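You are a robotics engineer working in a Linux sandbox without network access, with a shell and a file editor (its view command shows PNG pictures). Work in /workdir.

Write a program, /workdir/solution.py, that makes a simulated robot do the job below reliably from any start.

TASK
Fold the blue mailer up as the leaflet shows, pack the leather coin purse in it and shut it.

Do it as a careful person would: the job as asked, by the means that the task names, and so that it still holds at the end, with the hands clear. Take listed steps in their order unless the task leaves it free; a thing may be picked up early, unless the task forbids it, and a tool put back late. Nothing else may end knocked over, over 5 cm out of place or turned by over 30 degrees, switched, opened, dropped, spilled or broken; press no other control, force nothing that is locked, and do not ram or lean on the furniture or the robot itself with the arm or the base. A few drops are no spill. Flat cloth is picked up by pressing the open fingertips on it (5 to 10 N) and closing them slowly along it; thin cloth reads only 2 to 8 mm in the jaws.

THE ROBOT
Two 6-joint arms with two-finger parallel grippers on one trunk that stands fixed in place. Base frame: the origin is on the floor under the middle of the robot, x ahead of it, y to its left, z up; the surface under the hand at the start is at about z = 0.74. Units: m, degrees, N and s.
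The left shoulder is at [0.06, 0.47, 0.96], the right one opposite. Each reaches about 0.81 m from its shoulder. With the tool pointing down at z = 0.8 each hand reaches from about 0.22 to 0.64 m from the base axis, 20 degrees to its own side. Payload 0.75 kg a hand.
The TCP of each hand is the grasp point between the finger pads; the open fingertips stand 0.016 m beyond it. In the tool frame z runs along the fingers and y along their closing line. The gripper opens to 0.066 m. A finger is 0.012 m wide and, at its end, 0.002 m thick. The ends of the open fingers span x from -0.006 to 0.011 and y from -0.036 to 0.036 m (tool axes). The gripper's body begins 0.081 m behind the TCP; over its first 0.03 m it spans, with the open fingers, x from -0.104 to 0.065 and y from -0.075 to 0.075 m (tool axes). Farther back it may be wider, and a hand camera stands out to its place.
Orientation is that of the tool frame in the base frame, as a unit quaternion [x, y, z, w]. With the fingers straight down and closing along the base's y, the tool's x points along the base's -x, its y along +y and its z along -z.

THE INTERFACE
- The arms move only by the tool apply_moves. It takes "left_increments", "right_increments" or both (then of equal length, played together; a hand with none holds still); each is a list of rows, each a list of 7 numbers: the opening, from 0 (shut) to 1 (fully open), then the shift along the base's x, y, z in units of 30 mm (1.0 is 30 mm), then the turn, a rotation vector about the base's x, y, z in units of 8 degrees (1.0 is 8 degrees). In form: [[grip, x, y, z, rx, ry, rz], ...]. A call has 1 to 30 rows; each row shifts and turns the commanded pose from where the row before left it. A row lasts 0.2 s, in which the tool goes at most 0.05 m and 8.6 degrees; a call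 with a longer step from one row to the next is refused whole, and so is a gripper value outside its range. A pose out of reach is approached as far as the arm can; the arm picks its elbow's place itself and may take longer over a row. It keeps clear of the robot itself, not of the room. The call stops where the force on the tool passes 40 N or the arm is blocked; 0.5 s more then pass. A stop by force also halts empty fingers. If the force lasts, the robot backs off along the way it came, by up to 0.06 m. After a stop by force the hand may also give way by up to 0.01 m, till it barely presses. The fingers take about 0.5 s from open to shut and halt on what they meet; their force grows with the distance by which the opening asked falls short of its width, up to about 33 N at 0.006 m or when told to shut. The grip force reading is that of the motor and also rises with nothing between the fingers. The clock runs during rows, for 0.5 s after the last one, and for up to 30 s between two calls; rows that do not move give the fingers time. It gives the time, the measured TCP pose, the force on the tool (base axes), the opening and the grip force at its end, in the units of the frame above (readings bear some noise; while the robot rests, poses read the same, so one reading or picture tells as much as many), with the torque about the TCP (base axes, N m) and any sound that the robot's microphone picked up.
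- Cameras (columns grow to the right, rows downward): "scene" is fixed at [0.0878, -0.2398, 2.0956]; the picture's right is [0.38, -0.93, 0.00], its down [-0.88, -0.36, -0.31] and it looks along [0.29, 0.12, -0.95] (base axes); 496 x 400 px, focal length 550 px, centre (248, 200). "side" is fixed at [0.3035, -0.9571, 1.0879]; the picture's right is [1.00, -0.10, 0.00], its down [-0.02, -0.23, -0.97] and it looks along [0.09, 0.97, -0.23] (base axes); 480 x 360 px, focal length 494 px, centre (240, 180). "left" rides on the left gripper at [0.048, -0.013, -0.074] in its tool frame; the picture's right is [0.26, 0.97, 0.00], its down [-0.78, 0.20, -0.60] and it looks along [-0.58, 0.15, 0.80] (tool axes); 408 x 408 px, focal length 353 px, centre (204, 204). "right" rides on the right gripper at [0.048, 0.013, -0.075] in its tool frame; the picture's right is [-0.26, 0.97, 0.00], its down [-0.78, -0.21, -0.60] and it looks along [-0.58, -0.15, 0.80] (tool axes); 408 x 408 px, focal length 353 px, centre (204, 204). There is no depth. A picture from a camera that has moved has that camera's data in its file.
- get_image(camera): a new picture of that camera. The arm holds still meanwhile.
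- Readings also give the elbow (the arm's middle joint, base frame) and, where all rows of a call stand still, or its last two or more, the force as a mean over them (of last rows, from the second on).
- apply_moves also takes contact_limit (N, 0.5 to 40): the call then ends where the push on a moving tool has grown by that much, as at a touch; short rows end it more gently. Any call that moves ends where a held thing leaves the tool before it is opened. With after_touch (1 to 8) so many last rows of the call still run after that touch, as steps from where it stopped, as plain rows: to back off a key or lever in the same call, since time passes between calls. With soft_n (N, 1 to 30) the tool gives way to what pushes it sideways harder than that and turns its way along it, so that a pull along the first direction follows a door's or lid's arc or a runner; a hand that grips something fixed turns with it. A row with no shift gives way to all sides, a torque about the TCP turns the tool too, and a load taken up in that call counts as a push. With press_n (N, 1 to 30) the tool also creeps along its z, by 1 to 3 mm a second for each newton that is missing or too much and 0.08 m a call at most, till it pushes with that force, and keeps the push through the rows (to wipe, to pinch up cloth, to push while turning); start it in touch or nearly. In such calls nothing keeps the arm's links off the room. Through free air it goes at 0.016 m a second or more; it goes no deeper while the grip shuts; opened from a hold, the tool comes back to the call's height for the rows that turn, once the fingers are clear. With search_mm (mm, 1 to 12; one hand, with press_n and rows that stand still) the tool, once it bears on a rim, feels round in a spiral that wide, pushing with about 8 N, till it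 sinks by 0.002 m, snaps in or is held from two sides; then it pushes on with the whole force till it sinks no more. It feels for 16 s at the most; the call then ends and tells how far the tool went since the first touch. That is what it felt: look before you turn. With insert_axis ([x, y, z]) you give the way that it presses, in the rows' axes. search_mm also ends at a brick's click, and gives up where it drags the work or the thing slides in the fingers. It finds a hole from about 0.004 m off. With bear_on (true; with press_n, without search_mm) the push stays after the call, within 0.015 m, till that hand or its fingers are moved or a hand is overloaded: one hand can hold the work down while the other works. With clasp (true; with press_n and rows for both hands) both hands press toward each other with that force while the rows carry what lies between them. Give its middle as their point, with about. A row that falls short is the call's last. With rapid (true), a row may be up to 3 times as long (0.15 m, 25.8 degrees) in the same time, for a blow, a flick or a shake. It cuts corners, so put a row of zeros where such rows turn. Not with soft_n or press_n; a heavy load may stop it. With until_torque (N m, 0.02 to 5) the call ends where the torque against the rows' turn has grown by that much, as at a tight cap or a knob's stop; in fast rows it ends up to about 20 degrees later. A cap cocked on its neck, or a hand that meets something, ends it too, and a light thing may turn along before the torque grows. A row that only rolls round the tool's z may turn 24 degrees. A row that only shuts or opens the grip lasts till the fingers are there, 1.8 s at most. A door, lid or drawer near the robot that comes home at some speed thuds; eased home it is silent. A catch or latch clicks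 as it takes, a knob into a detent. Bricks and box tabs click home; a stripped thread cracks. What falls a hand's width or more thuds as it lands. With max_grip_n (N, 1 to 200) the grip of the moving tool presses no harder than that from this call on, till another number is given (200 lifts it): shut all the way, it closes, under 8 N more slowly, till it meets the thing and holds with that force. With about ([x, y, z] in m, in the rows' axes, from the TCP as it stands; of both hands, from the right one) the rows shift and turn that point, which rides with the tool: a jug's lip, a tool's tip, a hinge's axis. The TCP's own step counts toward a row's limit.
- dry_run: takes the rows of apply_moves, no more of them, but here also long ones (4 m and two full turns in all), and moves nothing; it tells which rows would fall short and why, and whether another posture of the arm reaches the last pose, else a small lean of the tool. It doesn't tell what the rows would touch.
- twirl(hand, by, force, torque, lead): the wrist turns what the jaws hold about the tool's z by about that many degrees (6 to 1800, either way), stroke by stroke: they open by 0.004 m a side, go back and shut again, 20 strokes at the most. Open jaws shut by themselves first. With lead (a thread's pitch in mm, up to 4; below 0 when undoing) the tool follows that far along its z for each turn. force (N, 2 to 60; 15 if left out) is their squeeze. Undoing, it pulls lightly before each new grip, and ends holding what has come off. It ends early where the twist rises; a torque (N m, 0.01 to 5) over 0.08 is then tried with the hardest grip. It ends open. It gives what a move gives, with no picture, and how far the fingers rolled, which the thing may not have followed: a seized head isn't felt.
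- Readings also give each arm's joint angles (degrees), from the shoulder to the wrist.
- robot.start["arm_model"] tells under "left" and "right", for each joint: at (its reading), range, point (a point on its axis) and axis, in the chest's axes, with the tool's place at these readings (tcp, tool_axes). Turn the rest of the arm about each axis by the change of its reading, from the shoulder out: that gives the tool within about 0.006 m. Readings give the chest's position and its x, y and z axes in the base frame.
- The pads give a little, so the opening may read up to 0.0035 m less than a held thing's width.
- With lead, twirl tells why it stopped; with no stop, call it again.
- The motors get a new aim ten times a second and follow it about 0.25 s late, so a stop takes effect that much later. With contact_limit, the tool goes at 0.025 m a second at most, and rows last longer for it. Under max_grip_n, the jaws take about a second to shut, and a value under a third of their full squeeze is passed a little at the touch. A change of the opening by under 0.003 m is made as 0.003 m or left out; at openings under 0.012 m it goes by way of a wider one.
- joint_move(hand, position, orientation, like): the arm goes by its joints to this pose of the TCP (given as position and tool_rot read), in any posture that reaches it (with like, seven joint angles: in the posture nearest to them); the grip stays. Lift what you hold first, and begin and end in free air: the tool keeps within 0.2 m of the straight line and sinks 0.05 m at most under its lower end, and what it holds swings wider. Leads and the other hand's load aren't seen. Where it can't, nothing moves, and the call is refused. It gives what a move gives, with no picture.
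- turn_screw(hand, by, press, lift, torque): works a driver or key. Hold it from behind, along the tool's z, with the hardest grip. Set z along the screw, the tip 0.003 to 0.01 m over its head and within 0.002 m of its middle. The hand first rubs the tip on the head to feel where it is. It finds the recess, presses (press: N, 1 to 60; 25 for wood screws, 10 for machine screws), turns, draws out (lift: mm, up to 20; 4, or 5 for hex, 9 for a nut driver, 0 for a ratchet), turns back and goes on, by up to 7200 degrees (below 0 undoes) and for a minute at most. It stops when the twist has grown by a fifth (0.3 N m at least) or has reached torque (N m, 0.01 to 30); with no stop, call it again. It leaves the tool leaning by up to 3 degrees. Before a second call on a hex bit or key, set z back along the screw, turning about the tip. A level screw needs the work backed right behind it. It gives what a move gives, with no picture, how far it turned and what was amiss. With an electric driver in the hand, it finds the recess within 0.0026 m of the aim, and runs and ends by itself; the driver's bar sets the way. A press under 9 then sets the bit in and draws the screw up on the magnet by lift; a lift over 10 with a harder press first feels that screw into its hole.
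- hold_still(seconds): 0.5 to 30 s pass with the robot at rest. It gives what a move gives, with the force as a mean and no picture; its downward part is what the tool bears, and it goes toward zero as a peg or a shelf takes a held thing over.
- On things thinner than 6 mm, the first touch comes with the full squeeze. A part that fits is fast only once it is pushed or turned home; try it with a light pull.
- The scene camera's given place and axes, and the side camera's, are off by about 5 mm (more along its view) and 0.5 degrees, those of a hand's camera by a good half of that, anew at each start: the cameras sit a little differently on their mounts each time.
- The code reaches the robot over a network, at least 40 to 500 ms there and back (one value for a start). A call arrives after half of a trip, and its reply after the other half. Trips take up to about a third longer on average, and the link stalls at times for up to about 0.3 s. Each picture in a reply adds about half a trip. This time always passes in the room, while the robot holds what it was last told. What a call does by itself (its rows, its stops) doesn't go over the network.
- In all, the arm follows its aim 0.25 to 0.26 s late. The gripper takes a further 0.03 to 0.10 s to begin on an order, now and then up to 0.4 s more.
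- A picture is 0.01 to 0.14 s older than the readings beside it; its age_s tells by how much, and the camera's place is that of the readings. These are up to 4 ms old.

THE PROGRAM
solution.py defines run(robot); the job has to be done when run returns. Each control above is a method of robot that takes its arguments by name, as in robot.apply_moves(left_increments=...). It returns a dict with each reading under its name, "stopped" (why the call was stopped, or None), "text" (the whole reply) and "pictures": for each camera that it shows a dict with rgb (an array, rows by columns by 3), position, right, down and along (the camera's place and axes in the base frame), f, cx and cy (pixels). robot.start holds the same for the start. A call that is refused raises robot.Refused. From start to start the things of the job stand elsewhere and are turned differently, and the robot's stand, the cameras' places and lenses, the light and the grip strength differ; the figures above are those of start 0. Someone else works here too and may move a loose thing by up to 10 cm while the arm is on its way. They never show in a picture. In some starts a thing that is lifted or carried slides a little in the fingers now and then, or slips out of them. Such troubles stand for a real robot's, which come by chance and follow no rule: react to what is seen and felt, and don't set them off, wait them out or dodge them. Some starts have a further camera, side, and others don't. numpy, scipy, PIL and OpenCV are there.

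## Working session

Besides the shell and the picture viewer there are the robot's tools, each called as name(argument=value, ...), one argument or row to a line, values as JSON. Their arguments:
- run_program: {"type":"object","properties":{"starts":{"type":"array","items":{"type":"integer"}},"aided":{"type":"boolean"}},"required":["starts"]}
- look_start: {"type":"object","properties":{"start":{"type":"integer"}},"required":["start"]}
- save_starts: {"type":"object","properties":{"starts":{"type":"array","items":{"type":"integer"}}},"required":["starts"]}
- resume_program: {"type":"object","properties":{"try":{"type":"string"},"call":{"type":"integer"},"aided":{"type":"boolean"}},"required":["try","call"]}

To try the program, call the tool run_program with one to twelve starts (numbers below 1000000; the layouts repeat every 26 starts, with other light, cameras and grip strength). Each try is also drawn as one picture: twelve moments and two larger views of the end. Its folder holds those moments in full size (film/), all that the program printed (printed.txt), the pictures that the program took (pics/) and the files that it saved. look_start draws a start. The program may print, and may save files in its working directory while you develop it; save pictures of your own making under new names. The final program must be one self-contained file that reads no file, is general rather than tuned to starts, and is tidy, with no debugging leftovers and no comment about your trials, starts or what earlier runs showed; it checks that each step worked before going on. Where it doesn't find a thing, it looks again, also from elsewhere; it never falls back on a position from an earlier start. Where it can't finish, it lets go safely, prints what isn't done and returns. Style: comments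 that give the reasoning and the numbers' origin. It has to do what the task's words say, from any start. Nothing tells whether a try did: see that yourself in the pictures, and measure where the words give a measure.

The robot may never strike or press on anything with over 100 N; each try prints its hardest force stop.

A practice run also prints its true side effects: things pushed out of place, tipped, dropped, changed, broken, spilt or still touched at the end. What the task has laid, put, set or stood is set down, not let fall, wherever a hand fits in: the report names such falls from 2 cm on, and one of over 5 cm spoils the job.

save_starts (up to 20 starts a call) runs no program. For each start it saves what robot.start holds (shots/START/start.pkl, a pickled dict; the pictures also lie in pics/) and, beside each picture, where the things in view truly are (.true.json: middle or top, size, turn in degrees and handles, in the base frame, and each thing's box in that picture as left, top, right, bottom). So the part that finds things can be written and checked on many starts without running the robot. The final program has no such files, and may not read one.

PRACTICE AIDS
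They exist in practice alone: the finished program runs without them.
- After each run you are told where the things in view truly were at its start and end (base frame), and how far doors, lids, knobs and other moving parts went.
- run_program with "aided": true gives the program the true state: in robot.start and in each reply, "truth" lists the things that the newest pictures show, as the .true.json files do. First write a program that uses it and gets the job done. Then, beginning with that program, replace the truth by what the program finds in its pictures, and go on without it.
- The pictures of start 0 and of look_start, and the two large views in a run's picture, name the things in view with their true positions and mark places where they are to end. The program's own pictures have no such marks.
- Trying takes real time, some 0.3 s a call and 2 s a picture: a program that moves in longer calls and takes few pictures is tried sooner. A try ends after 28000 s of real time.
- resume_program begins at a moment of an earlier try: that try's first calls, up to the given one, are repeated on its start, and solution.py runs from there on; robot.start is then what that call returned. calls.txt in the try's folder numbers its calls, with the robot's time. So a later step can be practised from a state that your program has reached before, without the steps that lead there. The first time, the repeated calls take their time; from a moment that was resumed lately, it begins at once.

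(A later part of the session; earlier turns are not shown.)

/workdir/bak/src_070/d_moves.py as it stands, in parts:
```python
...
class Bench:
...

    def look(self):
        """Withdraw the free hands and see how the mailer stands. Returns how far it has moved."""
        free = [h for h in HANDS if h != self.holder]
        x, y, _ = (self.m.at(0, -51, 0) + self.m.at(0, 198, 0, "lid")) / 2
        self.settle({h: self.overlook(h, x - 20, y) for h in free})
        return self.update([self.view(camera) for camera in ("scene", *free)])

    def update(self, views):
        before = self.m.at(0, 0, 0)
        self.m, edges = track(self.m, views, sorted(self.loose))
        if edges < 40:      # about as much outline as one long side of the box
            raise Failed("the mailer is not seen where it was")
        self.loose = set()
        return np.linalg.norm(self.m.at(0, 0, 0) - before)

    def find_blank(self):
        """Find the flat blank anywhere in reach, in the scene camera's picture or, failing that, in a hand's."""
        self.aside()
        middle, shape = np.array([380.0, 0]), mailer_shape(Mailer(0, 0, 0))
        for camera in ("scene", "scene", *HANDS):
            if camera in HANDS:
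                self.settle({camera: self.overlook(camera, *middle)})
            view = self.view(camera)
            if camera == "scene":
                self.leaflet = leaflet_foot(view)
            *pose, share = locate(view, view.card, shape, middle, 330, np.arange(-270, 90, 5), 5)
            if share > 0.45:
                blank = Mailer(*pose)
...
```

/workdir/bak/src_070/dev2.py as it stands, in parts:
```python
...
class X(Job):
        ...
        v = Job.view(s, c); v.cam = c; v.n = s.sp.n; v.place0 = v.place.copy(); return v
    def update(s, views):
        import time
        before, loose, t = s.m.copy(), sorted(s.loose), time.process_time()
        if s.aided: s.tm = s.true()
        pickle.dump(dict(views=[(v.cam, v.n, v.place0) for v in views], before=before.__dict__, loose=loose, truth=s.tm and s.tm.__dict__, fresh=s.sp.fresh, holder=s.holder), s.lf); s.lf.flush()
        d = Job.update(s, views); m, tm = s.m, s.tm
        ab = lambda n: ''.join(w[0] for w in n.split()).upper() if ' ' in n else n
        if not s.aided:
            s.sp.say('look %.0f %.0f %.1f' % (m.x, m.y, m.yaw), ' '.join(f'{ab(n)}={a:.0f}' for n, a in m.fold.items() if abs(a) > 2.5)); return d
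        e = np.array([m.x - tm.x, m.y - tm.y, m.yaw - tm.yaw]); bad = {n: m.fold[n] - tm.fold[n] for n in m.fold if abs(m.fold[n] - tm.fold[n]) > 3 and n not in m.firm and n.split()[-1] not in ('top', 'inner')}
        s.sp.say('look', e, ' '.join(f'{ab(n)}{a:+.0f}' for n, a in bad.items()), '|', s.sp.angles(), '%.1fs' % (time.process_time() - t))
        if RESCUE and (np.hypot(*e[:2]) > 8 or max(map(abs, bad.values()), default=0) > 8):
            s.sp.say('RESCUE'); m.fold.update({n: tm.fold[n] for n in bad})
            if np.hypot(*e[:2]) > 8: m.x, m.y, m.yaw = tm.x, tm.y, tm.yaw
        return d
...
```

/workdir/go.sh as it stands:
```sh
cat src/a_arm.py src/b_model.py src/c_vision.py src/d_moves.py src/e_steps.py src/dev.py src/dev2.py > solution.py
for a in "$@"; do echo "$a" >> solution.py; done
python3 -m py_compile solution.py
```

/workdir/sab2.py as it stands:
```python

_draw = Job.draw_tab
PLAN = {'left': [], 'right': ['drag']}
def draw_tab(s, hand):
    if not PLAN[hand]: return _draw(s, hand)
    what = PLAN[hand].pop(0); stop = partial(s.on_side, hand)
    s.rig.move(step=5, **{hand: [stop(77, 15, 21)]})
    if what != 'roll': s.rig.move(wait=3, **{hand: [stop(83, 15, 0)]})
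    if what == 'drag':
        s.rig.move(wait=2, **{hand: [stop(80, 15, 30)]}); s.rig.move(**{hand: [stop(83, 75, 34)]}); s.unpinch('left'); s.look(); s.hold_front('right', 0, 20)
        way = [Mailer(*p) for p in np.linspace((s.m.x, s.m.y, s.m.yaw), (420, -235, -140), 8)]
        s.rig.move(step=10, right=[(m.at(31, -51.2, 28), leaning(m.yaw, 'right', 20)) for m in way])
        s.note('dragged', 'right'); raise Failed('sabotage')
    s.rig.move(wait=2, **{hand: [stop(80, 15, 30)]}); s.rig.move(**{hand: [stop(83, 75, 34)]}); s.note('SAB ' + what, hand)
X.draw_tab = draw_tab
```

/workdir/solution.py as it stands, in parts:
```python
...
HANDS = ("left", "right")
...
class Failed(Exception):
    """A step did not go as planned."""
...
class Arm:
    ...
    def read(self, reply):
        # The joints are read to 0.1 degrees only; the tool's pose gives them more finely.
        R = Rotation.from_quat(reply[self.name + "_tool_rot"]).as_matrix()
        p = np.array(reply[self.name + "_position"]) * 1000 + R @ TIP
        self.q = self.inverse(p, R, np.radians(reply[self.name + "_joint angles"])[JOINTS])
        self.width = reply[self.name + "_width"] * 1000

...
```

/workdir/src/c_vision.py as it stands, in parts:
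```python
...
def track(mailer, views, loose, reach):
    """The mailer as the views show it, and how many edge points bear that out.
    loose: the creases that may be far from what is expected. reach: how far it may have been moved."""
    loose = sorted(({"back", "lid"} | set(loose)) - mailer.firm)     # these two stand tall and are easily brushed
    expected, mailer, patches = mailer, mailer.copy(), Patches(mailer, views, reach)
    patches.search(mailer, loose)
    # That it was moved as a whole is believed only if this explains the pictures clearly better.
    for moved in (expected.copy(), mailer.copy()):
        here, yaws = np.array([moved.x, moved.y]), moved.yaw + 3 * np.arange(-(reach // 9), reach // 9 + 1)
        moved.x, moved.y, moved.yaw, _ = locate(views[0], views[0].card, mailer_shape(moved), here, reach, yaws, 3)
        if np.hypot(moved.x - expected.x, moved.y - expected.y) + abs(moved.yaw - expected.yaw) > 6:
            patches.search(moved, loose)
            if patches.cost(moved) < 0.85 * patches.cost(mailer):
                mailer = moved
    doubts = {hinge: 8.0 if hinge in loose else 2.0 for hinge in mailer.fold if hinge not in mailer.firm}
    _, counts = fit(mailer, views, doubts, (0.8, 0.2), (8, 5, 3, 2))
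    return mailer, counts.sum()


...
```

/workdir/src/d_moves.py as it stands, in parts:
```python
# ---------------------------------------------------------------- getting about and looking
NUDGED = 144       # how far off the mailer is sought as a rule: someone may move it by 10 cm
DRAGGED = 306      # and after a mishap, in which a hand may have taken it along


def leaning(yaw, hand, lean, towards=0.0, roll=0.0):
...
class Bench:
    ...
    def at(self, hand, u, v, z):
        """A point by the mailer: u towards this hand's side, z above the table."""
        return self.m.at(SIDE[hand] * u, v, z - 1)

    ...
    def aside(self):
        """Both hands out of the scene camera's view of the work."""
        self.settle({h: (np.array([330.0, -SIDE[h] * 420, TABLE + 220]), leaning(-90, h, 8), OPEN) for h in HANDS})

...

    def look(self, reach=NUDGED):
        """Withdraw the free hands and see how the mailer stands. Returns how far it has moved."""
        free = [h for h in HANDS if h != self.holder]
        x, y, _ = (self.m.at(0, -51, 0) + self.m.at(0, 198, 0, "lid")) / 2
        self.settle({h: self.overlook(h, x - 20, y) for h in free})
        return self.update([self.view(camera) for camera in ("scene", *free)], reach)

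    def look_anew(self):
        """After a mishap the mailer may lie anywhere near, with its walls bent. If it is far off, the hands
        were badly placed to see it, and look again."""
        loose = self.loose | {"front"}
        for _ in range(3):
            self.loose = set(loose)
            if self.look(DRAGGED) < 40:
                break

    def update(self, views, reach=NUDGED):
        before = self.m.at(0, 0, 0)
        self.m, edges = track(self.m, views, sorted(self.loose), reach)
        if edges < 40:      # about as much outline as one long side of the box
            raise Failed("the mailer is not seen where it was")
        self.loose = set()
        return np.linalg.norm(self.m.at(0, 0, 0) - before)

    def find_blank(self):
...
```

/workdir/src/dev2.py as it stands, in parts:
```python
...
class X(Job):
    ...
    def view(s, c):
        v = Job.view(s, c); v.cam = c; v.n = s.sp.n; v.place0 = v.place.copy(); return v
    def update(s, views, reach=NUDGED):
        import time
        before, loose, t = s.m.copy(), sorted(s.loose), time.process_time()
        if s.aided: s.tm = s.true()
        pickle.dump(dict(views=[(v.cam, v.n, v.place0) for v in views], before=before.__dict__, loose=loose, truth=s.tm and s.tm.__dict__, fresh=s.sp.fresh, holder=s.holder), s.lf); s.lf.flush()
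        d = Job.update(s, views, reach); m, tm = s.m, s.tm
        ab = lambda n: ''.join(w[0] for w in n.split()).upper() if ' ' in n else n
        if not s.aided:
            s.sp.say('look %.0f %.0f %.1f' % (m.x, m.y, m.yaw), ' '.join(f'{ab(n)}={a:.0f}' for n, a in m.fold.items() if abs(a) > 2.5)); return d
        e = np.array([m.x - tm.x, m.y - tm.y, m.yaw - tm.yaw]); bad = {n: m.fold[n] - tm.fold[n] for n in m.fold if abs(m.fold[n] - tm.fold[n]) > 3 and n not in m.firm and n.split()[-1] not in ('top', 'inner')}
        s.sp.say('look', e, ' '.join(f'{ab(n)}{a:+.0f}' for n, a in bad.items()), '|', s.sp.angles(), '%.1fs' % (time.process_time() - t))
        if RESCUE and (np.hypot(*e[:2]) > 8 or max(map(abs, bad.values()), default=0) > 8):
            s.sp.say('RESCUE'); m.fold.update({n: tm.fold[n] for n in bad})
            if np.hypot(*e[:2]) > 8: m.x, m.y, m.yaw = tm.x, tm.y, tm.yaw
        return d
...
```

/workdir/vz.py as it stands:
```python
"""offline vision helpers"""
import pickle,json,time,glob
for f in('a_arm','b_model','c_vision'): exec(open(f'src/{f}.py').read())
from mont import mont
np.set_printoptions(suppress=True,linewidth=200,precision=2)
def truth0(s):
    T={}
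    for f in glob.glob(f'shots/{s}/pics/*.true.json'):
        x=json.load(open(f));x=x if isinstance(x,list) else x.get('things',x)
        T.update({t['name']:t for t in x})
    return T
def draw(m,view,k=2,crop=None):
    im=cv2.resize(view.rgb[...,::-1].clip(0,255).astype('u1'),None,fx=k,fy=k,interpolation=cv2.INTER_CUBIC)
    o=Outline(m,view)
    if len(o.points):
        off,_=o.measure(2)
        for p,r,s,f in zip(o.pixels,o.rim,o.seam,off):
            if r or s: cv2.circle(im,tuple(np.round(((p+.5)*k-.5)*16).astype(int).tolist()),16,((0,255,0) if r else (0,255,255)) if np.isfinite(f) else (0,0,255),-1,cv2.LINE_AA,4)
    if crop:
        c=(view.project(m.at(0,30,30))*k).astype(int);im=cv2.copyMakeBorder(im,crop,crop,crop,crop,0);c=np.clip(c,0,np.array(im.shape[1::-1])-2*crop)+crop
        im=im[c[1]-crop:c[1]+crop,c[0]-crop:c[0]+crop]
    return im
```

```bash
cd /workdir; sed -n 293,500p src/e_steps.py; cat src/b_model.py
```

```text
        self.note("engaged", hand)
        angles = rest + np.r_[0.5, 1, 2, 3:24:1.5, 24:90:3]      # slowest where the hold is weakest
        rig.move(step=8, wait=10 * (top > 40), **{hand: [stop(a, load(a)) for a in (*angles[angles < top], top)]})
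        self.note("peeled", hand)
        if release:
            rig.move(**{hand: [stop(0.8 * top, load(top)), stop(0.6 * top, load(top)), stop(0.45 * top, 0, 8)]})
            self.rise(hand, (0, 0, 25))
            m.fold[hinge] = rest_angle(top) - 3      # held only briefly, and the flap's weight bears on it

    def fold(self, hinge, panel, edge, lean, top, overlap, gap, dwell, late_roll, bends=None, load=0):
        """The left hand folds a flap whose edge is already off the table, with a finger that reaches under
        that edge by overlap. The flap is held at top for dwell seconds, while its crease sets, and is then
        led back to where it rests. load: the force that it takes at its edge."""
        rig, m, bends = self.rig, self.m, bends or {}
        rest = m.fold[hinge]
        inward = -m.frame()[0] @ (*PANELS[hinge][2], 0)
        overlap = min(overlap, m.at(*edge, -1, panel)[2] - TABLE - 1)
        # The back of a shut finger slopes by 0.47, and looks steeper the more the hand leans.
        wedge = 0 if gap else np.degrees(np.arctan(0.47 / cosd(lean)))

        def stop(angle, off=0.0):
            folds = self.swung(hinge, angle, bends)
            normal, slope = m.frame(panel, folds)[0][:, 2], sum(folds.values())
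            roll = np.interp(slope, (50, 80), (20, late_roll))
            R, corner = self.scoop(inward, (-1, 0), lean, roll, gap)
            down = max(slope, 90 - roll + wedge)
            tip = m.at(*edge, -1, panel, folds) + overlap * (cosd(down) * inward - sind(down) * UP)
            push = 0 if off else load * np.clip((angle - rest) / 12, 0, 1)
            direction = unit(normal + 0.5 * cosd(min(slope, 90)) * inward)      # tipped by the pad's friction
            return tip + (0.7 - off) * inward - corner, R, gap, push * direction

        first, R = stop(rest, 7)[:2]
        self.loose |= {hinge, panel, *bends}
        self.go(left=(first - (overlap + 20) * R[:, 2], R, gap))
        rig.move(step=5, left=[(first,), stop(rest)])
        self.note("under", "left")
        rig.move(step=12, left=[stop(a) for a in np.arange(rest + 3, top, 4)] + [stop(top)])
        self.note("folded", "left")
        rig.robot.hold_still(seconds=dwell)
        self.note("folded", "left")
        back = max(rest, rest_angle(top))
        rig.move(left=[stop(a, 1) for a in np.linspace(top - 5, back, 5)] + [stop(back, 5)])
        p, R = self.arm["left"].goal()
        rig.move(left=[(p - (overlap + 25) * R[:, 2],)])
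        m.fold[hinge] = back

    def lift_lid(self):
        """Get the far end of the blank off the table, by the far edge of the left wing. That is taken near
        its root and pushed square to it, since the wing itself is too soft to carry the lid."""
        self.hold("right", -40, -6, 42)
        edge = (-88, 188.9)
        # The first lift only leaves room under the edge for a safer hold in the second.
        tops = (62,) if self.m.at(*edge, -1, "left wing")[2] > TABLE + 7 else (24, 62)
        for top in tops:
            self.peel("left", "back", "left wing", edge, (0.315, -0.949), (-1, 0), 30, top, {"lid": 13})
        self.rise("right", (0, 0, 30))

    def back_wall(self):
        """The lid is the lever. Past about 145 degrees the roots of the ears wedge against the side flaps."""
        self.hold("right", 119, -8, 46)
        self.fold("back", "left wing", (-72, 191.5), lean=40, top=146, overlap=26, gap=0, dwell=20, late_roll=20,
                  bends={"lid": 12})
        self.rise("right", (0, 0, 20))

    def crease_front(self):
        """The low front wall takes 4 N at its edge, too much to peel. So it is pinned, and the rest of the
        box is tipped up by the lid: after that the wall's edge stays off the table."""
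        rig = self.rig
        self.hold("right", 18, -76, 42, -90)
        self.loose |= {"front", "back", "lid"}

        def on_lid(lid):
            frame = self.m.frame("lid", {"lid": lid})[0]
            return self.m.at(-66, 158, 0, "lid", {"lid": lid}), axes(frame @ (sind(65), -cosd(65), 0), frame[:, 0])

        lid = self.m.fold["lid"]
        self.pinch("left", *on_lid(lid), 40, 70)
        self.note("pinched", "left")
        if lid > 4:
            # A lid that hangs over the box would be in the way of the next folds: it is bent back past
            # its elastic range, so that it rests straight.
            rig.move(wait=8, left=[on_lid(-0.7 * lid - 14)])
            self.note("straight", "left")
            rig.move(left=[on_lid(0)])
            self.m.fold["lid"] = 0
        p, R = on_lid(self.m.fold["lid"])
        pivot, axis = self.m.at(0, -51.2, 0), self.m.frame()[0][:, 0]

        def stop(angle):
            tip = turn(np.radians(angle) * axis)
            return pivot + tip @ (p - pivot), tip @ R

        rig.move(step=10, wait=10, left=[stop(a) for a in np.linspace(4, 40, 10)])
        self.note("tipped", "left")
        # The pin comes off where the crease is at rest, or laying the box down would undo it.
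        rig.move(step=10, left=[stop(a) for a in np.linspace(35, 18, 4)])
        self.rise("right", (0, 0, 25), (60, 0, 20))
        rig.move(step=10, left=[stop(a) for a in np.linspace(15, 0, 4)])
        self.unpinch("left", 40, 70)
        self.m.fold["front"] = rest_angle(40)

    def lift_front(self):
        """While the wall is low, the floor has to be pinned close to its crease, or it lifts instead."""
        self.hold("right", 20, -11, 42, -90)
        self.fold("front", "front", (-38, -98.6), lean=15, top=76, overlap=9, gap=40, dwell=3, late_roll=12, load=4)
        self.rise("right", (0, 0, 20))

    def front_wall(self):
        """The wall now swings over the floor, so the pin moves out onto the side flap."""
        self.hold("right", 115, 5, 44)
        self.fold("front", "front", (-30, -98.6), lean=15, top=140, overlap=9, gap=0, dwell=20, late_roll=15, load=4)
        self.rise("right", (0, 0, 20))

    # -------- ears and side walls
    @staticmethod
    def sweeping_gap(angle, radius):
        """The jaws' gap while a pad sweeps a flap round at this radius. From square on, the other pad
        closes in on the panel that carries the flap: 8 mm off at first, in touch by 135 degrees."""
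        return 44 if angle < 88 else max(12, 2.2 + radius * sind(angle) + np.interp(angle, (112, 135), (8, 0)))

    def ear(self, hand, wall):
        """One finger sweeps the ear round, low down, so that the wall hardly leans. From square on the
        other finger backs the wall up and the jaws squeeze the ear towards it, to 150 degrees."""
        m, rig, s, panel = self.m, self.rig, SIDE[hand], f"{hand} {wall} ear"
        behind = 1 if wall == "back" else -1
        B = m.frame()[0]

        def stop(angle, off=0.0):
            radius, z, lean = (np.interp(angle, (70, 150), ends) for ends in ((27, 20), (10, 24), (50, 62)))
            # Even so the wall leans in by some 5 degrees.
            folds = {panel: angle, wall: np.interp(angle, (60, 95), (m.fold[wall], min(90, m.fold[wall] + 5)))}
            pad = m.at(s * (84.2 + radius), behind * (50.2 + z), -1 - off, panel, folds)
            pad += 3 * s * sind(min(angle, 90)) * B[:, 0]      # the fingertip's corner is 3 mm ahead of its middle
            gap = self.sweeping_gap(angle, radius)
            return pad + behind * gap / 2 * B[:, 1], self.tilt(hand, lean), gap

        rest = m.fold[panel]
        first, R, gap = stop(rest, 18 * cosd(min(rest, 60)))
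        self.loose |= {panel, wall}
        self.go(**{hand: (first - 25 * R[:, 2], R, gap)})
        rig.move(step=8, **{hand: [(first,)] + [stop(a) for a in np.arange(rest, 86, 10)]})
        self.note("swept", hand)
        rig.move(step=8, wait=1, **{hand: [stop(a) for a in (90, 90, 105, 120, 135, 150)]})
        self.note("squeezed", hand)
        rig.robot.hold_still(seconds=10)
        self.note("squeezed", hand)
        rig.move(**{hand: [stop(a) for a in (135, 120, 105, 90, 87)] + [stop(85, 12)]})
        p, R = self.arm[hand].goal()
        rig.move(**{hand: [(p - 30 * R[:, 2],)]})
        m.fold[panel] = 90

    def ears(self, hand):
        self.hold_front(OTHER[hand])
        for wall in ("front", "back"):
            if self.m.fold[f"{hand} {wall} ear"] < 76:
                self.ear(hand, wall)
                self.look()
        self.unpinch(OTHER[hand])

    def finger(self, hand, which, u, z, lean, gap):
        """The pose that has the outer (1) or inner (-1) fingertip at (u, z), with the jaws across the side
        wall. It is 18 mm forward of the middle and not quite square, to keep the hand off the lid."""
        half = which * gap / 2
        tip = self.at(hand, u - half * cosd(lean), -18, z + half * sind(lean))
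        return tip, self.tilt(hand, lean, 0, -78), gap, np.zeros(3)

    def raise_side(self, hand):
        """Peel a side flap off the table and push it upright against the ears. The finger's places follow
        the flap's end, which curls inward since the top's two creases are softer than the wall's."""
        rig, s, tip = self.rig, SIDE[hand], partial(self.finger, hand, 1, lean=20, gap=50)
        outer, top, inner = (f"{hand} {name}" for name in ("outer", "top", "inner"))
        edge = (s * 185.5, -18)
        self.hold_front(OTHER[hand])
        self.loose |= {outer, top, inner}
        if self.m.at(*edge, -1, inner)[2] < TABLE + 25:
            # As with the lid, the first lift makes room for the second.
            for angle, release in ((22, True), (16, False)):
                self.peel(hand, outer, inner, edge, (-s, 0), (0, 1), 0, angle, {top: 22, inner: 22}, release)
        else:
            self.go(**{hand: tip(200, 40)})
            rig.move(step=8, **{hand: [tip(195, 8), tip(174, 14), tip(162, 31)]})
        rig.move(step=8, wait=10, **{hand: [tip(145, 46), tip(122, 58), tip(95, 63), tip(72, 62)]})
        self.note("up", hand)
        rig.move(**{hand: [tip(120, 70), tip(160, 115)]})
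        self.m.fold.update({outer: rest_angle(90), top: rest_angle(35)})
        self.unpinch(OTHER[hand])

    def roll_side(self, hand):
        """The inner finger rolls the inner wall over the ears while the outer one backs the wall up."""
        rig, tip = self.rig, partial(self.finger, hand, -1)

        def straddle(u, z, outer_z):
            """The inner fingertip at (u, z), the outer one on the outer wall, which stands at u = 87."""
            return tip(u, z, np.degrees(np.arctan2(z - outer_z, 87 - u)), np.hypot(z - outer_z, 87 - u))

        # The open jaws keep the outer finger 30 mm lower than the inner one, so that it also gets under a
        # wall that has sprung open again, whose top is then only 36 mm high.
        way = [tip(152, 64, 18, 56), tip(100, 66, 25, OPEN), tip(69, 59, 27, OPEN), tip(54, 61, 28, 62)]
        self.go(**{hand: tip(152, 100, 18, 56)})
        rig.move(step=10, **{hand: [*way, straddle(48, 61, 39)]})
        self.note("over", hand)
        # An arc of some 35 mm about the wall's top. The pauses between its parts let the soft arm catch up.
        for part in ([(47, 50, 35)], [(49, 40, 30), (54, 30, 25)], [(61, 24, 23)]):
            rig.move(step=5, **{hand: [straddle(*p) for p in part]})
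            self.note("down", hand)

    def on_side(self, hand, u, z, gap, down=0):
        """An upright hand with its jaws across the side wall, near the tab."""


# ---------------------------------------------------------------- the mailer
# Coordinates on the flat blank: u runs to the right along the base, v from its middle towards the
# lid. The outlines were measured in the hand cameras' pictures; the card is 2 mm thick.
def mirrored(half):
    return half + [(-u, v) for u, v in half[::-1] if u]


def make_panels():
    """name: (parent, a point of the crease, direction away from the crease, outline)."""
    front = [(0, -88), (7.4, -91.2), (10.5, -98.6), (84.2, -98.6), (84.2, -51.2)]      # with its thumb notch
    tuck = [(72, 198.4), (72, 219), (70.3, 227), (66, 234), (59, 238.7), (51, 240.3)]
    panels = {
        "base": (None, (0, 0), (0, 0), mirrored([(87, -51.2), (87, 51.2)])),
        "front": ("base", (0, -51.2), (0, -1), mirrored(front)),
        "back": ("base", (0, 51.2), (0, 1), mirrored([(84.2, 51.2), (84.2, 98.6)])),
        "lid": ("back", (0, 98.6), (0, 1), mirrored([(77.1, 98.6), (77.1, 198.4)])),
        "tuck": ("lid", (0, 198.4), (0, 1), mirrored(tuck)),
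    }
    ear = [(84.2, 54.2), (126, 54.2), (130, 58), (130, 81), (105, 95.4), (84.2, 96.7)]
    wing = [(77.1, 101.3), (88, 106), (96, 113.3), (106.4, 127.8), (114.8, 143.5), (114.8, 180), (77.1, 192.5)]
    for hand, s in SIDE.items():
        # A side wall is double: an outer wall, a narrow top, and an inner wall whose tab locks in the floor.
        for name, parent, u0, outline in (
                ("front ear", "front", 84.2, [(u, -v) for u, v in ear]),
                ("back ear", "back", 84.2, ear),
                ("wing", "lid", 77.1, wing),
                ("outer", "base", 87, [(87, -52.2), (134.6, -52.2), (134.6, 52.2), (87, 52.2)]),
                ("top", hand + " outer", 134.6, [(134.6, -48.7), (140.2, -48.7), (140.2, 48.7), (134.6, 48.7)]),
                ("inner", hand + " top", 140.2, [(140.2, -48.4), (185.5, -45.5), (185.5, 45.5), (140.2, 48.4)])):
            panels[hand + " " + name] = (parent, (s * u0, 0), (s, 0), [(s * u, v) for u, v in outline])
    return panels


PANELS = make_panels()


def sheet(panel):
    """Points along a panel's outline and all over it, closer together than a finger is wide; flat coordinates."""
    corners = np.array([(u, v, 0.0) for u, v in PANELS[panel][3]])
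    rim = [np.linspace(a, b, int(np.linalg.norm(b - a) / 5) + 1, endpoint=False)
           for a, b in zip(corners, np.roll(corners, -1, 0))]
    outline = np.array(PANELS[panel][3], np.float32)
    (u0, v0), (u1, v1) = outline.min(0), outline.max(0)
    inside = [(u, v, 0.0) for u in np.arange(u0 + 4, u1, 9) for v in np.arange(v0 + 4, v1, 9)
              if cv2.pointPolygonTest(outline, (float(u), float(v)), False) > 0]
    return np.vstack(rim + inside)


SHEETS = {panel: sheet(panel) for panel in PANELS}


class Mailer:
    """Where the mailer lies and how far each crease is folded (0 is flat). A crease has the name of the
    panel beyond it. At a yaw of -90 the front wall faces the robot."""

    def __init__(self, x, y, yaw):
        self.x, self.y, self.yaw = x, y, yaw
        self.fold = dict.fromkeys(list(PANELS)[1:], 0.0)
        self.firm = frozenset()     # creases that a locked side wall holds square

    def copy(self):
        twin = Mailer(self.x, self.y, self.yaw)
        twin.fold, twin.firm = dict(self.fold), self.firm
        return twin

    def frame(self, panel="base", folds=None, parent_frame=None):
        """(R, t) that take a panel's flat coordinates, with heights from its mid-plane, into the room.
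        folds: angles to use in place of the present ones."""
        parent, crease, away, _ = PANELS[panel]
        if parent is None:
            return turn(UP * np.radians(self.yaw)), np.array([self.x, self.y, TABLE + 1])
        R, t = parent_frame or self.frame(parent, folds)
        angle = (folds or {}).get(panel, self.fold[panel])
        hinge, crease = turn(np.radians(angle) * np.array([away[1], -away[0], 0.0])), np.array([*crease, 0.0])
        return R @ hinge, t + R @ (crease - hinge @ crease)

    def frames(self):
        frames = {}
        for panel, (parent, *_) in PANELS.items():
            frames[panel] = self.frame(panel, None, frames.get(parent))
        return frames

    def at(self, u, v, height, panel="base", folds=None):
        """A point of a panel, in the room; a height of -1 is its outer face."""
        R, t = self.frame(panel, folds)
        return t + R @ (u, v, height)

    def polygons(self):
        return [np.array(PANELS[panel][3]) @ R[:, :2].T + t for panel, (R, t) in self.frames().items()]

    def cloud(self):
        return np.vstack([SHEETS[panel] @ R.T + t for panel, (R, t) in self.frames().items()])


# ---------------------------------------------------------------- the hand's shape
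def block(*spans):
    """All points that take one coordinate from each span."""
    return np.array(np.meshgrid(*spans), float).reshape(3, -1).T


@lru_cache(None)
def hand_parts(gap):
    """(corners, face equations) of convex pieces that cover the hand, from its fingertips in tool axes.
    The body has its given measures; the fingers are wedges, measured in the cameras' pictures."""
    finger = np.array([(0, 0, 16), (10, 0, 16), (0, 2, 16), (10, 2, 16), (-28, 5, -50), (20, 4, -29), (-28, 33, -50),
                       (20, 23, -29), (-25, 5, -70), (20, 5, -70), (-25, 42, -70), (20, 42, -70)]) + (0, gap / 2, 0)
    parts = [finger, finger * (1, -1, 1),
             block((-30, 25), (-75, 75), (-111, -70)),      # the fingers' rail
             block((-104, -25), (-23, 23), (-135, -81)),    # a bracket on the far side
             block((25, 65), (-28, 28), (-111, -66)),       # the camera
             block((-45, 45), (-35, 35), (-200, -111))]     # motor and wrist
    return [(part - TIP, ConvexHull(part - TIP).equations) for part in parts]


def hand_cloud(p, R, gap):
    """Points all through a hand at this pose: the corners of its pieces and some between them."""
    points = [(part[:, None] * t + part * (1 - t)).reshape(-1, 3)
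              for part, _ in hand_parts(round(gap)) for t in (0.2, 0.5)]
    return np.unique(np.vstack(points).round(), axis=0) @ R.T + p


def clearance(cloud, p, R, gap):
    """How far the hand is from the cloud, the table and the robot's own base plate; 24 mm at the most."""
    parts = hand_parts(round(gap))
    local = (cloud - p) @ R
    local = local[(np.abs(local - (-25, 0, -95)) < (125, 110, 135)).all(1)]      # farther points cannot matter
    room = [(local @ faces[:, :3].T + faces[:, 3]).max(1).min(initial=25.0) - 1 for _, faces in parts]
    corners = np.vstack([part for part, _ in parts]) @ R.T + p
    off_plate = np.maximum(corners[:, 0] - PLATE[0], corners[:, 2] - PLATE[1]).min()
    return min(*room, corners[:, 2].min() - TABLE, off_plate)
```

```bash
cd /workdir; tail -40 runs/083_start2613/out.txt | cut -c1-200; ls runs/083_start2613/pics | tail -30; cat mont.py ev.py
```

```text
305 resumed /workdir/runs/082_start2613/state305.key
305 ===== 10 the left wall rolled and locked t=697
309 hold l at [-29.8 -51.5  28.7] err [ 1.2 -0.3 -0.3] F [-6. -6.  4.] w1.9 g32 back=78 front=89 LBE=87 LFE=84 LI=6 LO=32 LT=41 RBE=89 RFE=87 RI=2 RO=38 RT=38? | 425 -0 -89.3 
311 look [-0.   0.2  0. ]  |  1.3s
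318 look [ 0.2  0.5 -0.1]  | front=86? lid=-2? 2.0s
322 hold r at [58.  53.6 63.4] err [ 2.  -1.6  1. ] F [-10.  14.   7.] w1.2 g33 back=89 lid=-10 | 401 -4 -88.5 1
324 look [-0.2  0.8 -0.1] RO+3 |  1.5s
326 over l at [-67.2 -17.7  49.3] err [ 0.3  0.3 -0.7] F [-9. -8.  3.] w45.0 g1 LBE=89 LFE=89 LI=10 LO=88 LT=68 | 401 -5 -88.0 1
327 down l at [-66.3 -16.6  43. ] err [0.7 1.4 0.5] F [-10.  -9.   3.] w41.8 g0 LO=90 LT=80 | 401 -5 -87.9 1
328 down l at [-68.1 -16.4  30.1] err [2.4 1.6 2.6] F [-10.  -8.   5.] w33.2 g0 LI=26 LT=99 | 401 -6 -87.7 1
329 down l at [-71.4 -17.3  26.3] err [2.6 0.7 2.8] F [-11.  -7.   6.] w26.7 g0 back=91 LI=45 lid=-12 | 402 -7 -87.2 1
330 low l at [-72.  -14.4  17.7] err [ 5.  -0.4  2.7] F [-10.  -7.   4.] w21.1 g1 LI=58 LT=100 | 402 -7 -87.2 1
333 light l at [-80.1 -14.1  18.8] err [ 2.9 -0.1  3.8] F [ 2.  0. -0.] w7.1 g15 LI=108 LT=72 lid=-10 | 401 -5 -88.0 2
334 TEXT ['heard: click']
334 slid l at [-79.8 -14.9  15. ] err [ 3.3 -0.9  6. ] F [-4. -6. 20.] w7.1 g15 back=89 LI=96 LT=85 | 400 -5 -88.2 1
338 pressed l at [-85.3 -13.3  48.2] err [-2.3  0.7 -0.8] F [12.  8. 22.] w2.8 g1 front=88? | 400 -6 -88.0 1
345 look [ 0.7  0.2 -0.3]  | lid=-3? 3.6s
348 look [ 0.9  0.6 -0.3]  |  1.5s
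348 ===== 11 the right wall rolled and locked t=761
352 hold l at [-30.4 -50.7  28.1] err [ 0.6  0.5 -0.9] F [-4. -3. 16.] w1.9 g33  | 403 -7 -87.7 
354 look [ 0.9  0.8 -0.3]  |  1.5s
356 over r at [ 70.4 -18.   49.2] err [ 2.9 -0.  -0.8] F [ 12. -12.   6.] w45.3 g1 lid=-1? RFE=90 RI=7 RO=90 RT=69 | 403 -7 -87.7 
357 down r at [ 70.  -16.   43.2] err [3.  2.  0.7] F [ 15. -12.   6.] w43.1 g2 RBE=90 RI=9 RT=82 | 403 -7 -87.5 
358 down r at [ 73.  -13.   29.9] err [2.5 5.  2.4] F [ 14. -10.   9.] w33.8 g3 RFE=92 RI=24 RT=101 | 404 -7 -87.1 
359 TEXT ['stopped in row 2 (right hand): the held thing left the tool; the commanded pose is now the measured one']
360 down r at [ 75.4 -16.4  23.2] err [ 1.4  1.6 -0.3] F [10. -8.  5.] w26.4 g1 RFE=90 RI=49 | 403 -5 -87.0 
372 look [ 1.1  0.9 -0.3]  | RBE=88 RFE=87 RI=57 RO=51 RT=56 4.0s
376 hold r at [ 28.6 -51.4  29.4] err [-2.4 -0.2  0.4] F [ 6. -6.  4.] w1.9 g33  | 403 -4 -86.9 
378 look [-0.4  1.1 -0.2]  |  1.1s
379 dragged r at [208.6 -49.6  29.5] err [-2.   0.7  0.5] F [-6.  8. -4.] w1.9 g33 front=90 | 418 -235 -139.6 
379 MISHAP sabotage 
387 MISHAP the mailer is not seen where it was 
393 MISHAP the mailer is not seen where it was 
398 MISHAP the mailer is not seen where it was 
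403 MISHAP the mailer is not seen where it was 
409 MISHAP the mailer is not seen where it was 
415 MISHAP the mailer is not seen where it was 
415 FAILED 6 attempts did not get the right wall rolled and locked
440_left.json
440_left.png
441_right.json
441_right.png
444_scene.json
444_scene.png
445_left.json
445_left.png
446_right.json
446_right.png
449_scene.json
449_scene.png
450_left.json
450_left.png
451_right.json
451_right.png
455_scene.json
455_scene.png
456_left.json
456_left.png
457_right.json
457_right.png
461_scene.json
461_scene.png
462_left.json
462_left.png
463_right.json
463_right.png
464_scene.json
464_scene.png
import sys,cv2,numpy as np
def mont(files,out,cols=4,scale=1.0,labels=None):
    ims=[cv2.imread(f) if isinstance(f,str) else f for f in files]
    ims=[cv2.resize(i,None,fx=scale,fy=scale,interpolation=cv2.INTER_CUBIC if scale>1 else cv2.INTER_AREA) for i in ims if i is not None]
    h=max(i.shape[0] for i in ims);w=max(i.shape[1] for i in ims)
    rows=(len(ims)+cols-1)//cols
    M=np.zeros((rows*h,cols*w,3),np.uint8)
    for k,i in enumerate(ims):
        r,c=divmod(k,cols);M[r*h:r*h+i.shape[0],c*w:c*w+i.shape[1]]=i
        if labels: cv2.putText(M,str(labels[k]),(c*w+4,r*h+16),0,0.5,(0,255,255),1)
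    cv2.imwrite(out,M)
if __name__=='__main__':
    import os
    mont(sys.argv[4:],sys.argv[1],int(sys.argv[2]),float(sys.argv[3]),[os.path.basename(f)[:-4] for f in sys.argv[4:]])
"""tracker evaluation: python3 ev.py [-q] RUN[:a-b] ..."""
exec(open('vz.py').read())
import pickle,sys,time,os
def loads(fn):
    L=[]
    with open(fn,'rb') as f:
        while True:
            try: L.append(pickle.load(f))
            except EOFError: return L
def cases(run):
    fn=f'/tmp/cases_{run}.pkl'
    if not os.path.exists(fn):
        log={r[0]:r[3] for r in loads(f'runs/{run}/log.pkl')[1:]};K=loads(f'runs/{run}/looks.pkl')
        for k in K: k['pics']=[log[n]['pictures'][cam] for cam,n,_ in k['views']];k['n']=k['views'][-1][1]
        pickle.dump(K,open(fn,'wb'))
    return pickle.load(open(fn,'rb'))
def mk(d):
    m=Mailer(0,0,0);m.__dict__.update(d);m.fold=dict(m.fold);return m
def views(k):
    V=[]
    for (cam,n,place),p in zip(k['views'],k['pics']): v=View(p,np.eye(4));v.place=place.copy();V.append(v)
    return V
ab=lambda n:''.join(w[0] for w in n.split()).upper() if ' ' in n else n
def one(a):
    run,a0,a1=a;out=[];E=[]
    for k in cases(run):
        if not a0<=k['n']<=a1 or not k['truth']: continue
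        t=mk(k['truth']);b=mk(k['before']);m,e=track(b,views(k),k['loose'],int(os.environ.get('REACH',144)))[:2]
        d={n:m.fold[n]-t.fold[n] for n in m.fold}
        for h in HANDS:
            d[h+' top']=d[h+' inner']=0
            d[h+' edge']=np.linalg.norm(m.at(SIDE[h]*185.5,0,0,h+' inner')-t.at(SIDE[h]*185.5,0,0,h+' inner'))
        E.append([np.hypot(m.x-t.x,m.y-t.y),abs(m.yaw-t.yaw)])
        bad=' '.join(f'{ab(n)}{x:+.0f}'+(f'({t.fold[n]:.0f})' if n in t.fold else '') for n,x in d.items() if abs(x)>LIM)
        if bad or E[-1][0]>3: out.append(f"{k['n']}:{bad}"+(f' xy{E[-1][0]:.0f}' if E[-1][0]>3 else ''))
    return f'{run} n={len(E)} xy,yaw {np.mean(E,0).round(2)} max {np.max(E,0).round(1)} | '+' | '.join(out)
LIM=float(os.environ.get('LIM',6))
if __name__=='__main__':
    from multiprocessing import Pool
    A=[]
    for r in sys.argv[1:]:
        r,*x=r.split(':');A.append((r,*(map(int,x[0].split('-')) if x else (0,9999))))
    for s in Pool(2).imap(one,A): print(s,flush=True)
```

```bash
cd /workdir; python3 mont.py v/m.png 3 1 runs/083_start2613/pics/{444_scene,445_left,446_right,461_scene,462_left,463_right}.png
```

```text
(no output)
```

View /workdir/v/m.png

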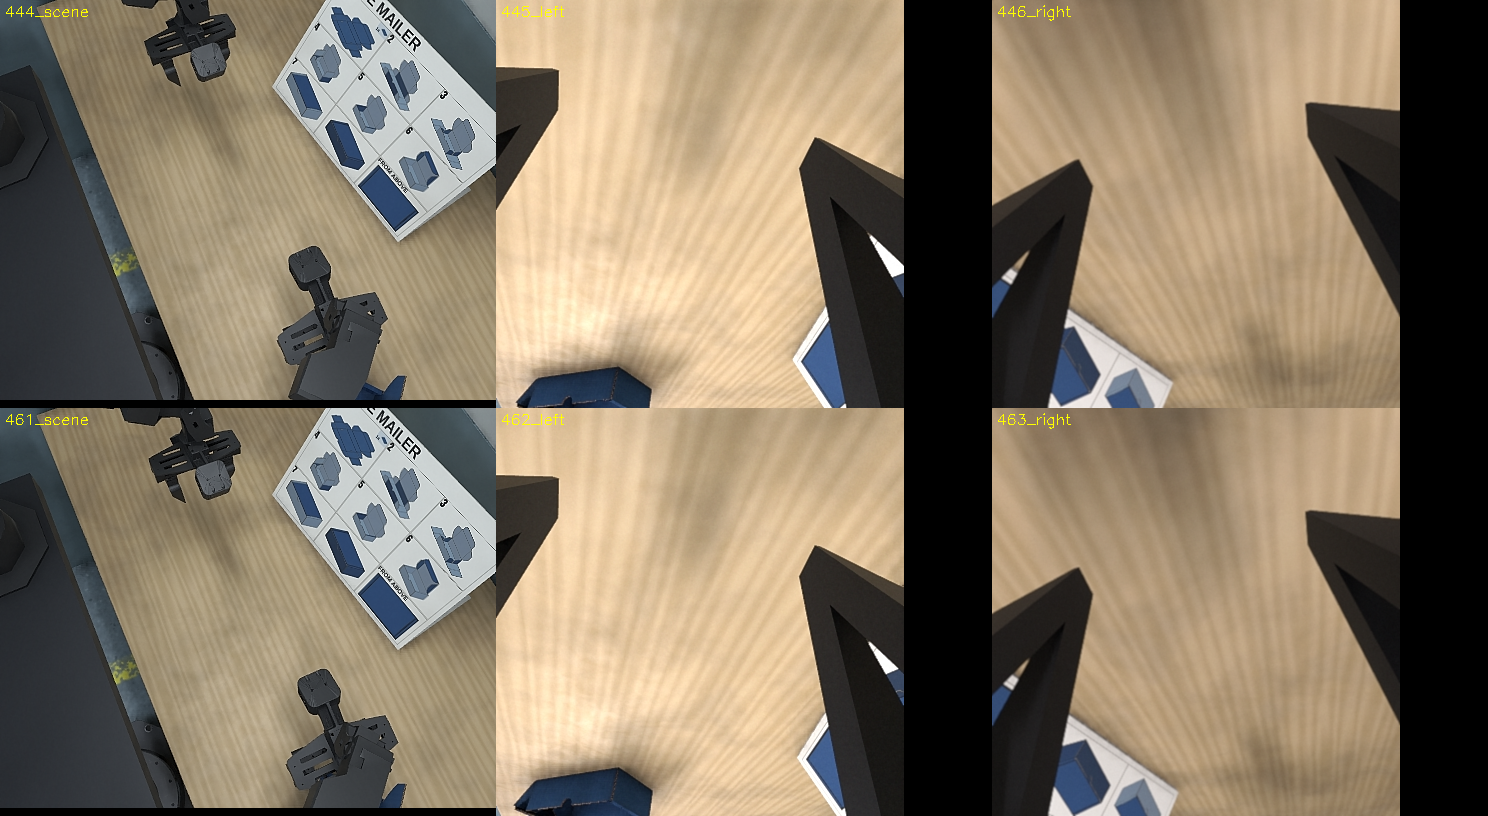

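```bash
cd /workdir; cat ed3.py | head -20; cat > ed4.py <<'EOF'
def sub(f, a, b):
    s = open('src/' + f).read(); assert s.count(a) == 1, (f, s.count(a), a); open('src/' + f, 'w').write(s.replace(a, b))
sub('d_moves.py', '''    def look(self, reach=NUDGED):
''', '''    def look(self):
''')
sub('d_moves.py', '''        return self.update([self.view(camera) for camera in ("scene", *free)], reach)

    def look_anew(self):
        """After a mishap the mailer may lie anywhere near, with its walls bent. If it is far off, the hands
        were badly placed to see it, and look again."""
        loose = self.loose | {"front"}
        for _ in range(3):
            self.loose = set(loose)
            if self.look(DRAGGED) < 40:
                break

    def update(self, views, reach=NUDGED):
        before = self.m.at(0, 0, 0)
        self.m, edges = track(self.m, views, sorted(self.loose), reach)
        if edges < 40:      # about as much outline as one long side of the box
            raise Failed("the mailer is not seen where it was")
        self.loose = set()
        return np.linalg.norm(self.m.at(0, 0, 0) - before)
''', '''        return self.update([self.view(camera) for camera in ("scene", *free)])

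    def look_anew(self):
        """After a mishap the mailer may lie anywhere near, with its walls bent, and a hand may hide it.
        So it is first sought from afar, and only then looked at closely."""
        self.loose.add("front")
        self.aside()
        views = [self.view(camera) for camera in ("scene", *HANDS)]
        for k in range(len(views)):
            seen, edges = track(self.m, views[k:] + views[:k], self.loose, DRAGGED)
            if edges >= ENOUGH_EDGES:
                self.m = seen
                break
        self.look()

    def update(self, views):
        seen, edges = track(self.m, views, self.loose, NUDGED)
        if edges < ENOUGH_EDGES:
            raise Failed("the mailer is not seen where it was")
        before, self.m, self.loose = self.m, seen, set()
        return np.linalg.norm(seen.at(0, 0, 0) - before.at(0, 0, 0))
''')
sub('d_moves.py', '''NUDGED = 144       # how far off the mailer is sought as a rule: someone may move it by 10 cm
DRAGGED = 306      # and after a mishap, in which a hand may have taken it along
''', '''NUDGED = 144           # how far off the mailer is sought as a rule: someone may move it by 10 cm
DRAGGED = 306          # and after a mishap, in which a hand may have taken it along
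ENOUGH_EDGES = 40      # edge points that show it: about as much outline as one long side of the box
''')
sub('c_vision.py', '''    loose: the creases that may be far from what is expected. reach: how far it may have been moved."""''',
'''    loose: the creases that may be far from what is expected. reach: how far off it is sought in the first view."""''')
sub('dev2.py', 'def update(s, views, reach=NUDGED):', 'def update(s, views):')
sub('dev2.py', 'Job.update(s, views, reach)', 'Job.update(s, views)')
EOF
python3 ed4.py; sh go.sh "RESUME=('077_start2613',305)" "UNTIL=12" "RESCUE=False"; cat sab2.py >> solution.py
```

```text
exec(open('ed1.py').read().split("sub(A,")[0])
sub(C, '''            pixels = (view.project(middle) + block(steps, steps, [0])[:, :2])[None]
            card, shade = (view.sample(channel, pixels)[0] for channel in (view.card, view.shade))
            sure = np.abs(card) > 0.9
            self.views.append((view.place[:3, 3], view.rays(pixels[0, sure]), card[sure] > 0, shade[sure]))
''', '''            pixels = view.project(middle) + np.dstack(np.meshgrid(steps, steps))
            card, shade = (view.sample(channel, pixels) for channel in (view.card, view.shade))
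            sure = np.abs(card) > 0.9
            self.views.append((view.place[:3, 3], view.rays(pixels[sure]), card[sure] > 0, shade[sure]))
''')
sub(A, '''        self.gap = OPEN

''', '''        self.gap, self.grip = OPEN, FULL_GRIP

''')
sub(A, '''OPEN = 66.0                           # the jaws' widest gap
''', '''OPEN = 66.0                           # the jaws' widest gap
FULL_GRIP = 200                       # the limit on their force that stands for none
''')
sub(A, '''touch=None, carrying=False, **stops):''', '''touch=None, grip=FULL_GRIP, carrying=False, **stops):''')
```

resume_program(
  try="077_start2613",
  call=305,
  aided=true,
)

```text
start 2613: the program ran to its end; ended at 972 s after 153 calls; force stops 1, the hardest at 40 N; side effects: none; picture: runs/084_start2613/film.png
truly, at the start (base frame, m): blue mailer middle [0.418, 0.1, 0.741], turned -73.0 degrees; leather coin purse middle [0.492, -0.118, 0.752], turned 21.0 degrees; blue mailer inside top [0.422, 0.101, 0.742], turned -73.0 degrees; blue mailer left front ear middle [0.316, 0.18, 0.741], turned to -0.0 degrees (shut 90.0, open 0.0); blue mailer left outer wall middle [0.385, 0.206, 0.741], turned to -0.0 degrees (shut 90.0, open 0.0); blue mailer left wall top middle [0.377, 0.231, 0.741], turned to -0.0 degrees (shut 90.0, open 0.0); blue mailer front wall middle [0.346, 0.078, 0.741], turned to 0.0 degrees (shut 90.0, open 0.0); blue mailer left inner wall middle [0.37, 0.256, 0.741], turned to 0.0 degrees (shut 90.0, open 0.0); blue mailer left back ear middle [0.457, 0.223, 0.741], turned to 0.0 degrees (shut 90.0, open 0.0); blue mailer right front ear middle [0.379, -0.023, 0.741], turned to -0.0 degrees (shut 90.0, open 0.0); blue mailer back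 wall middle [0.49, 0.122, 0.741], turned to -0.0 degrees (shut 90.0, open 0.0); blue mailer right wall top middle [0.458, -0.032, 0.741], turned to -0.0 degrees (shut 90.0, open 0.0); blue mailer right inner wall middle [0.466, -0.057, 0.741], turned to 0.0 degrees (shut 90.0, open 0.0); blue mailer right outer wall middle [0.45, -0.006, 0.741], turned to -0.0 degrees (shut 90.0, open 0.0); blue mailer left lid wing middle [0.534, 0.234, 0.741], turned to 0.0 degrees (shut 90.0, open 0.0); blue mailer lid middle [0.56, 0.143, 0.741], turned to -0.0 degrees (shut 90.0, open 0.0)
truly, at the end (base frame, m): blue mailer middle [0.406, -0.012, 0.741], turned -91.0 degrees; leather coin purse middle [0.494, -0.347, 0.752], turned 87.0 degrees; blue mailer inside top [0.41, -0.012, 0.742], turned -91.0 degrees; blue mailer left lid wing middle [0.461, 0.081, 0.84], turned to 0.1 degrees (shut 90.0, open 0.0); blue mailer right lid wing middle [0.457, -0.107, 0.84], turned to -0.1 degrees (shut 90.0, open 0.0); blue mailer left wall top middle [0.407, 0.072, 0.789], turned to 84.5 degrees (shut 90.0, open 0.0); blue mailer right wall top middle [0.404, -0.096, 0.789], turned to 92.9 degrees (shut 90.0, open 0.0); blue mailer left outer wall middle [0.407, 0.075, 0.765], turned to 89.4 degrees (shut 90.0, open 0.0); blue mailer right outer wall middle [0.404, -0.099, 0.765], turned to 89.4 degrees (shut 90.0, open 0.0); blue mailer left front ear middle [0.378, 0.073, 0.764], turned to 89.4 degrees (shut 90.0, open 0.0); blue mailer left inner wall middle [0.407, 0.069, 0.766], turned to 94.6 degrees (shut 90.0, open 0.0); blue mailer right front ear middle [0.374, -0.096, 0.764], turned to 89.4 degrees (shut 90.0, open 0.0); blue mailer right inner wall middle [0.404, -0.093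, 0.765], turned to 86.2 degrees (shut 90.0, open 0.0); blue mailer left back ear middle [0.437, 0.072, 0.764], turned to 89.4 degrees (shut 90.0, open 0.0); blue mailer right back ear middle [0.433, -0.097, 0.764], turned to 89.4 degrees (shut 90.0, open 0.0); blue mailer tuck flap middle [0.461, -0.013, 0.909], turned to -0.0 degrees (shut 90.0, open 0.0)
truly, parts that move: blue mailer left front ear turns from 90 (shut) to 0 (open) degrees: -0 at the start, -0 to 90 on the way, 89.4 at the end; blue mailer left outer wall turns from 90 (shut) to 0 (open) degrees: -0 at the start, -0 to 90.5 on the way, 89.4 at the end; blue mailer left wall top turns from 90 (shut) to 0 (open) degrees: -0 at the start, -0 to 100.2 on the way, 84.5 at the end; blue mailer front wall turns from 90 (shut) to 0 (open) degrees: 0 at the start, 0 to 91.2 on the way, 89 at the end; blue mailer left inner wall turns from 90 (shut) to 0 (open) degrees: 0 at the start, 0 to 109.6 on the way, 94.6 at the end; blue mailer left back ear turns from 90 (shut) to 0 (open) degrees: 0 at the start, 0 to 90 on the way, 89.4 at the end; blue mailer right front ear turns from 90 (shut) to 0 (open) degrees: -0 at the start, -0 to 91.5 on the way, 89.4 at the end; blue mailer back wall turns from 90 (shut) to 0 (open) degrees: -0 at the start, -0 to 89.3 on the way, 89.3 at the end
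While getting the right wall rolled and locked: sabotage
While getting the right wall rolled and locked: the move was stopped in row 20 (right hand): the force on the tool passed its limit at 40 N (the readings are from after the stop) (hand on the other arm); the commanded pose is now the measured one
```

```bash
cd /workdir; sed -n '/dragged/,$p' runs/084_start2613/out.txt | cut -c1-220; tail -60 runs/084_start2613/calls.txt | head -5
```

```text
379 dragged r at [216.4 -45.5  29.4] err [-0.7  0.5  0.4] F [-7.  8. -7.] w1.9 g33 front=90 | 419 -235 -139.2 
379 MISHAP sabotage 
391 look [ 0.2  0.2 -0.1]  |  1.6s
395 hold r at [ 32.1 -53.8  29.4] err [ 1.1 -2.6  0.4] F [ 6. -1.  4.] w1.9 g33  | 421 -232 -139.9 
397 look [-0.6  0.6  0.2]  |  1.0s
398 TEXT ['stopped in row 20 (right hand): the force on the tool passed its limit at 40 N (the readings are from after the stop) (hand on the other arm); the commanded pose is now the measured one']
398 MISHAP the move was stopped in row 20 (right hand): the force on the tool passed its limit at 40 N (the readings are from after the stop) (hand on the other arm); the commanded pose is now the measured one 
412 look [ 0.4  0.4 -0. ]  |  1.9s
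416 hold r at [ 27.4 -48.7  29.8] err [-3.6  2.5  0.8] F [ 3. -2.  5.] w1.9 g33 RI=60 RO=50 RT=60 | 428 -36 -98.4 
418 look [-0.2  1.  -0. ]  |  1.2s
425 look [ 0.6  0.4 -0.2]  | RI=57 RO=45 RT=57 4.3s
429 hold l at [-31.  -51.6  27.3] err [ 0.  -0.4 -1.7] F [-5. -3. 16.] w1.9 g33 RT=55? | 401 -8 -90.2 1
431 look [ 1.4  0.7 -0.2]  |  1.2s
433 over r at [ 70.7 -19.   48.3] err [ 3.2 -1.  -1.7] F [ 9. -7.  4.] w45.0 g1 lid=-0? RBE=90 RFE=90 RO=90 RT=57 | 402 -8 -90.4 
434 down r at [ 70.2 -16.8  42.3] err [ 3.2  1.2 -0.2] F [ 15. -10.   6.] w42.8 g2  | 402 -8 -90.2 
435 TEXT ['stopped in row 4 (right hand): the held thing left the tool; the commanded pose is now the measured one']
436 down r at [ 73.6 -14.   28. ] err [3.1 4.  0.5] F [-7. 11. -4.] w31.9 g2 RI=67 RT=69 | 402 -7 -89.8 1
437 down r at [ 74.9 -15.6  21.8] err [ 0.9  2.4 -1.7] F [12. -8.  4.] w26.0 g0 RI=76 RT=77 | 403 -5 -89.4 
438 low r at [ 75.5 -13.8  12.1] err [-1.5  0.2 -2.9] F [11. -9.  3.] w21.4 g0 RI=81 RO=88 RT=81 | 403 -4 -89.2 
441 light r at [ 81.4 -16.8  13.1] err [-1.6 -2.8 -1.9] F [-14.   9.  -2.] w7.4 g9 RI=108 RT=72 | 402 -4 -90.3 1
442 TEXT ['heard: click']
442 slid r at [ 81.5 -16.5  11.4] err [-1.5 -2.5  2.4] F [-2. -2. 19.] w6.8 g24 front=88 RI=95 RT=85 | 402 -5 -90.5 
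446 pressed r at [ 84.3 -14.3  49.6] err [ 1.3 -0.3  0.6] F [-7.  5. 29.] w3.4 g0 RI=86 RO=91 RT=93 | 402 -4 -90.3 
455 look [ 1.1  0.6 -0.3]  |  2.3s
458 look [ 1.   0.4 -0.2]  |  0.8s
458 ===== END t=969
399 874.1 s apply_moves
400 876.4 s apply_moves
401 877.6 s apply_moves
402 879.9 s apply_moves
403 883.9 s apply_moves
```

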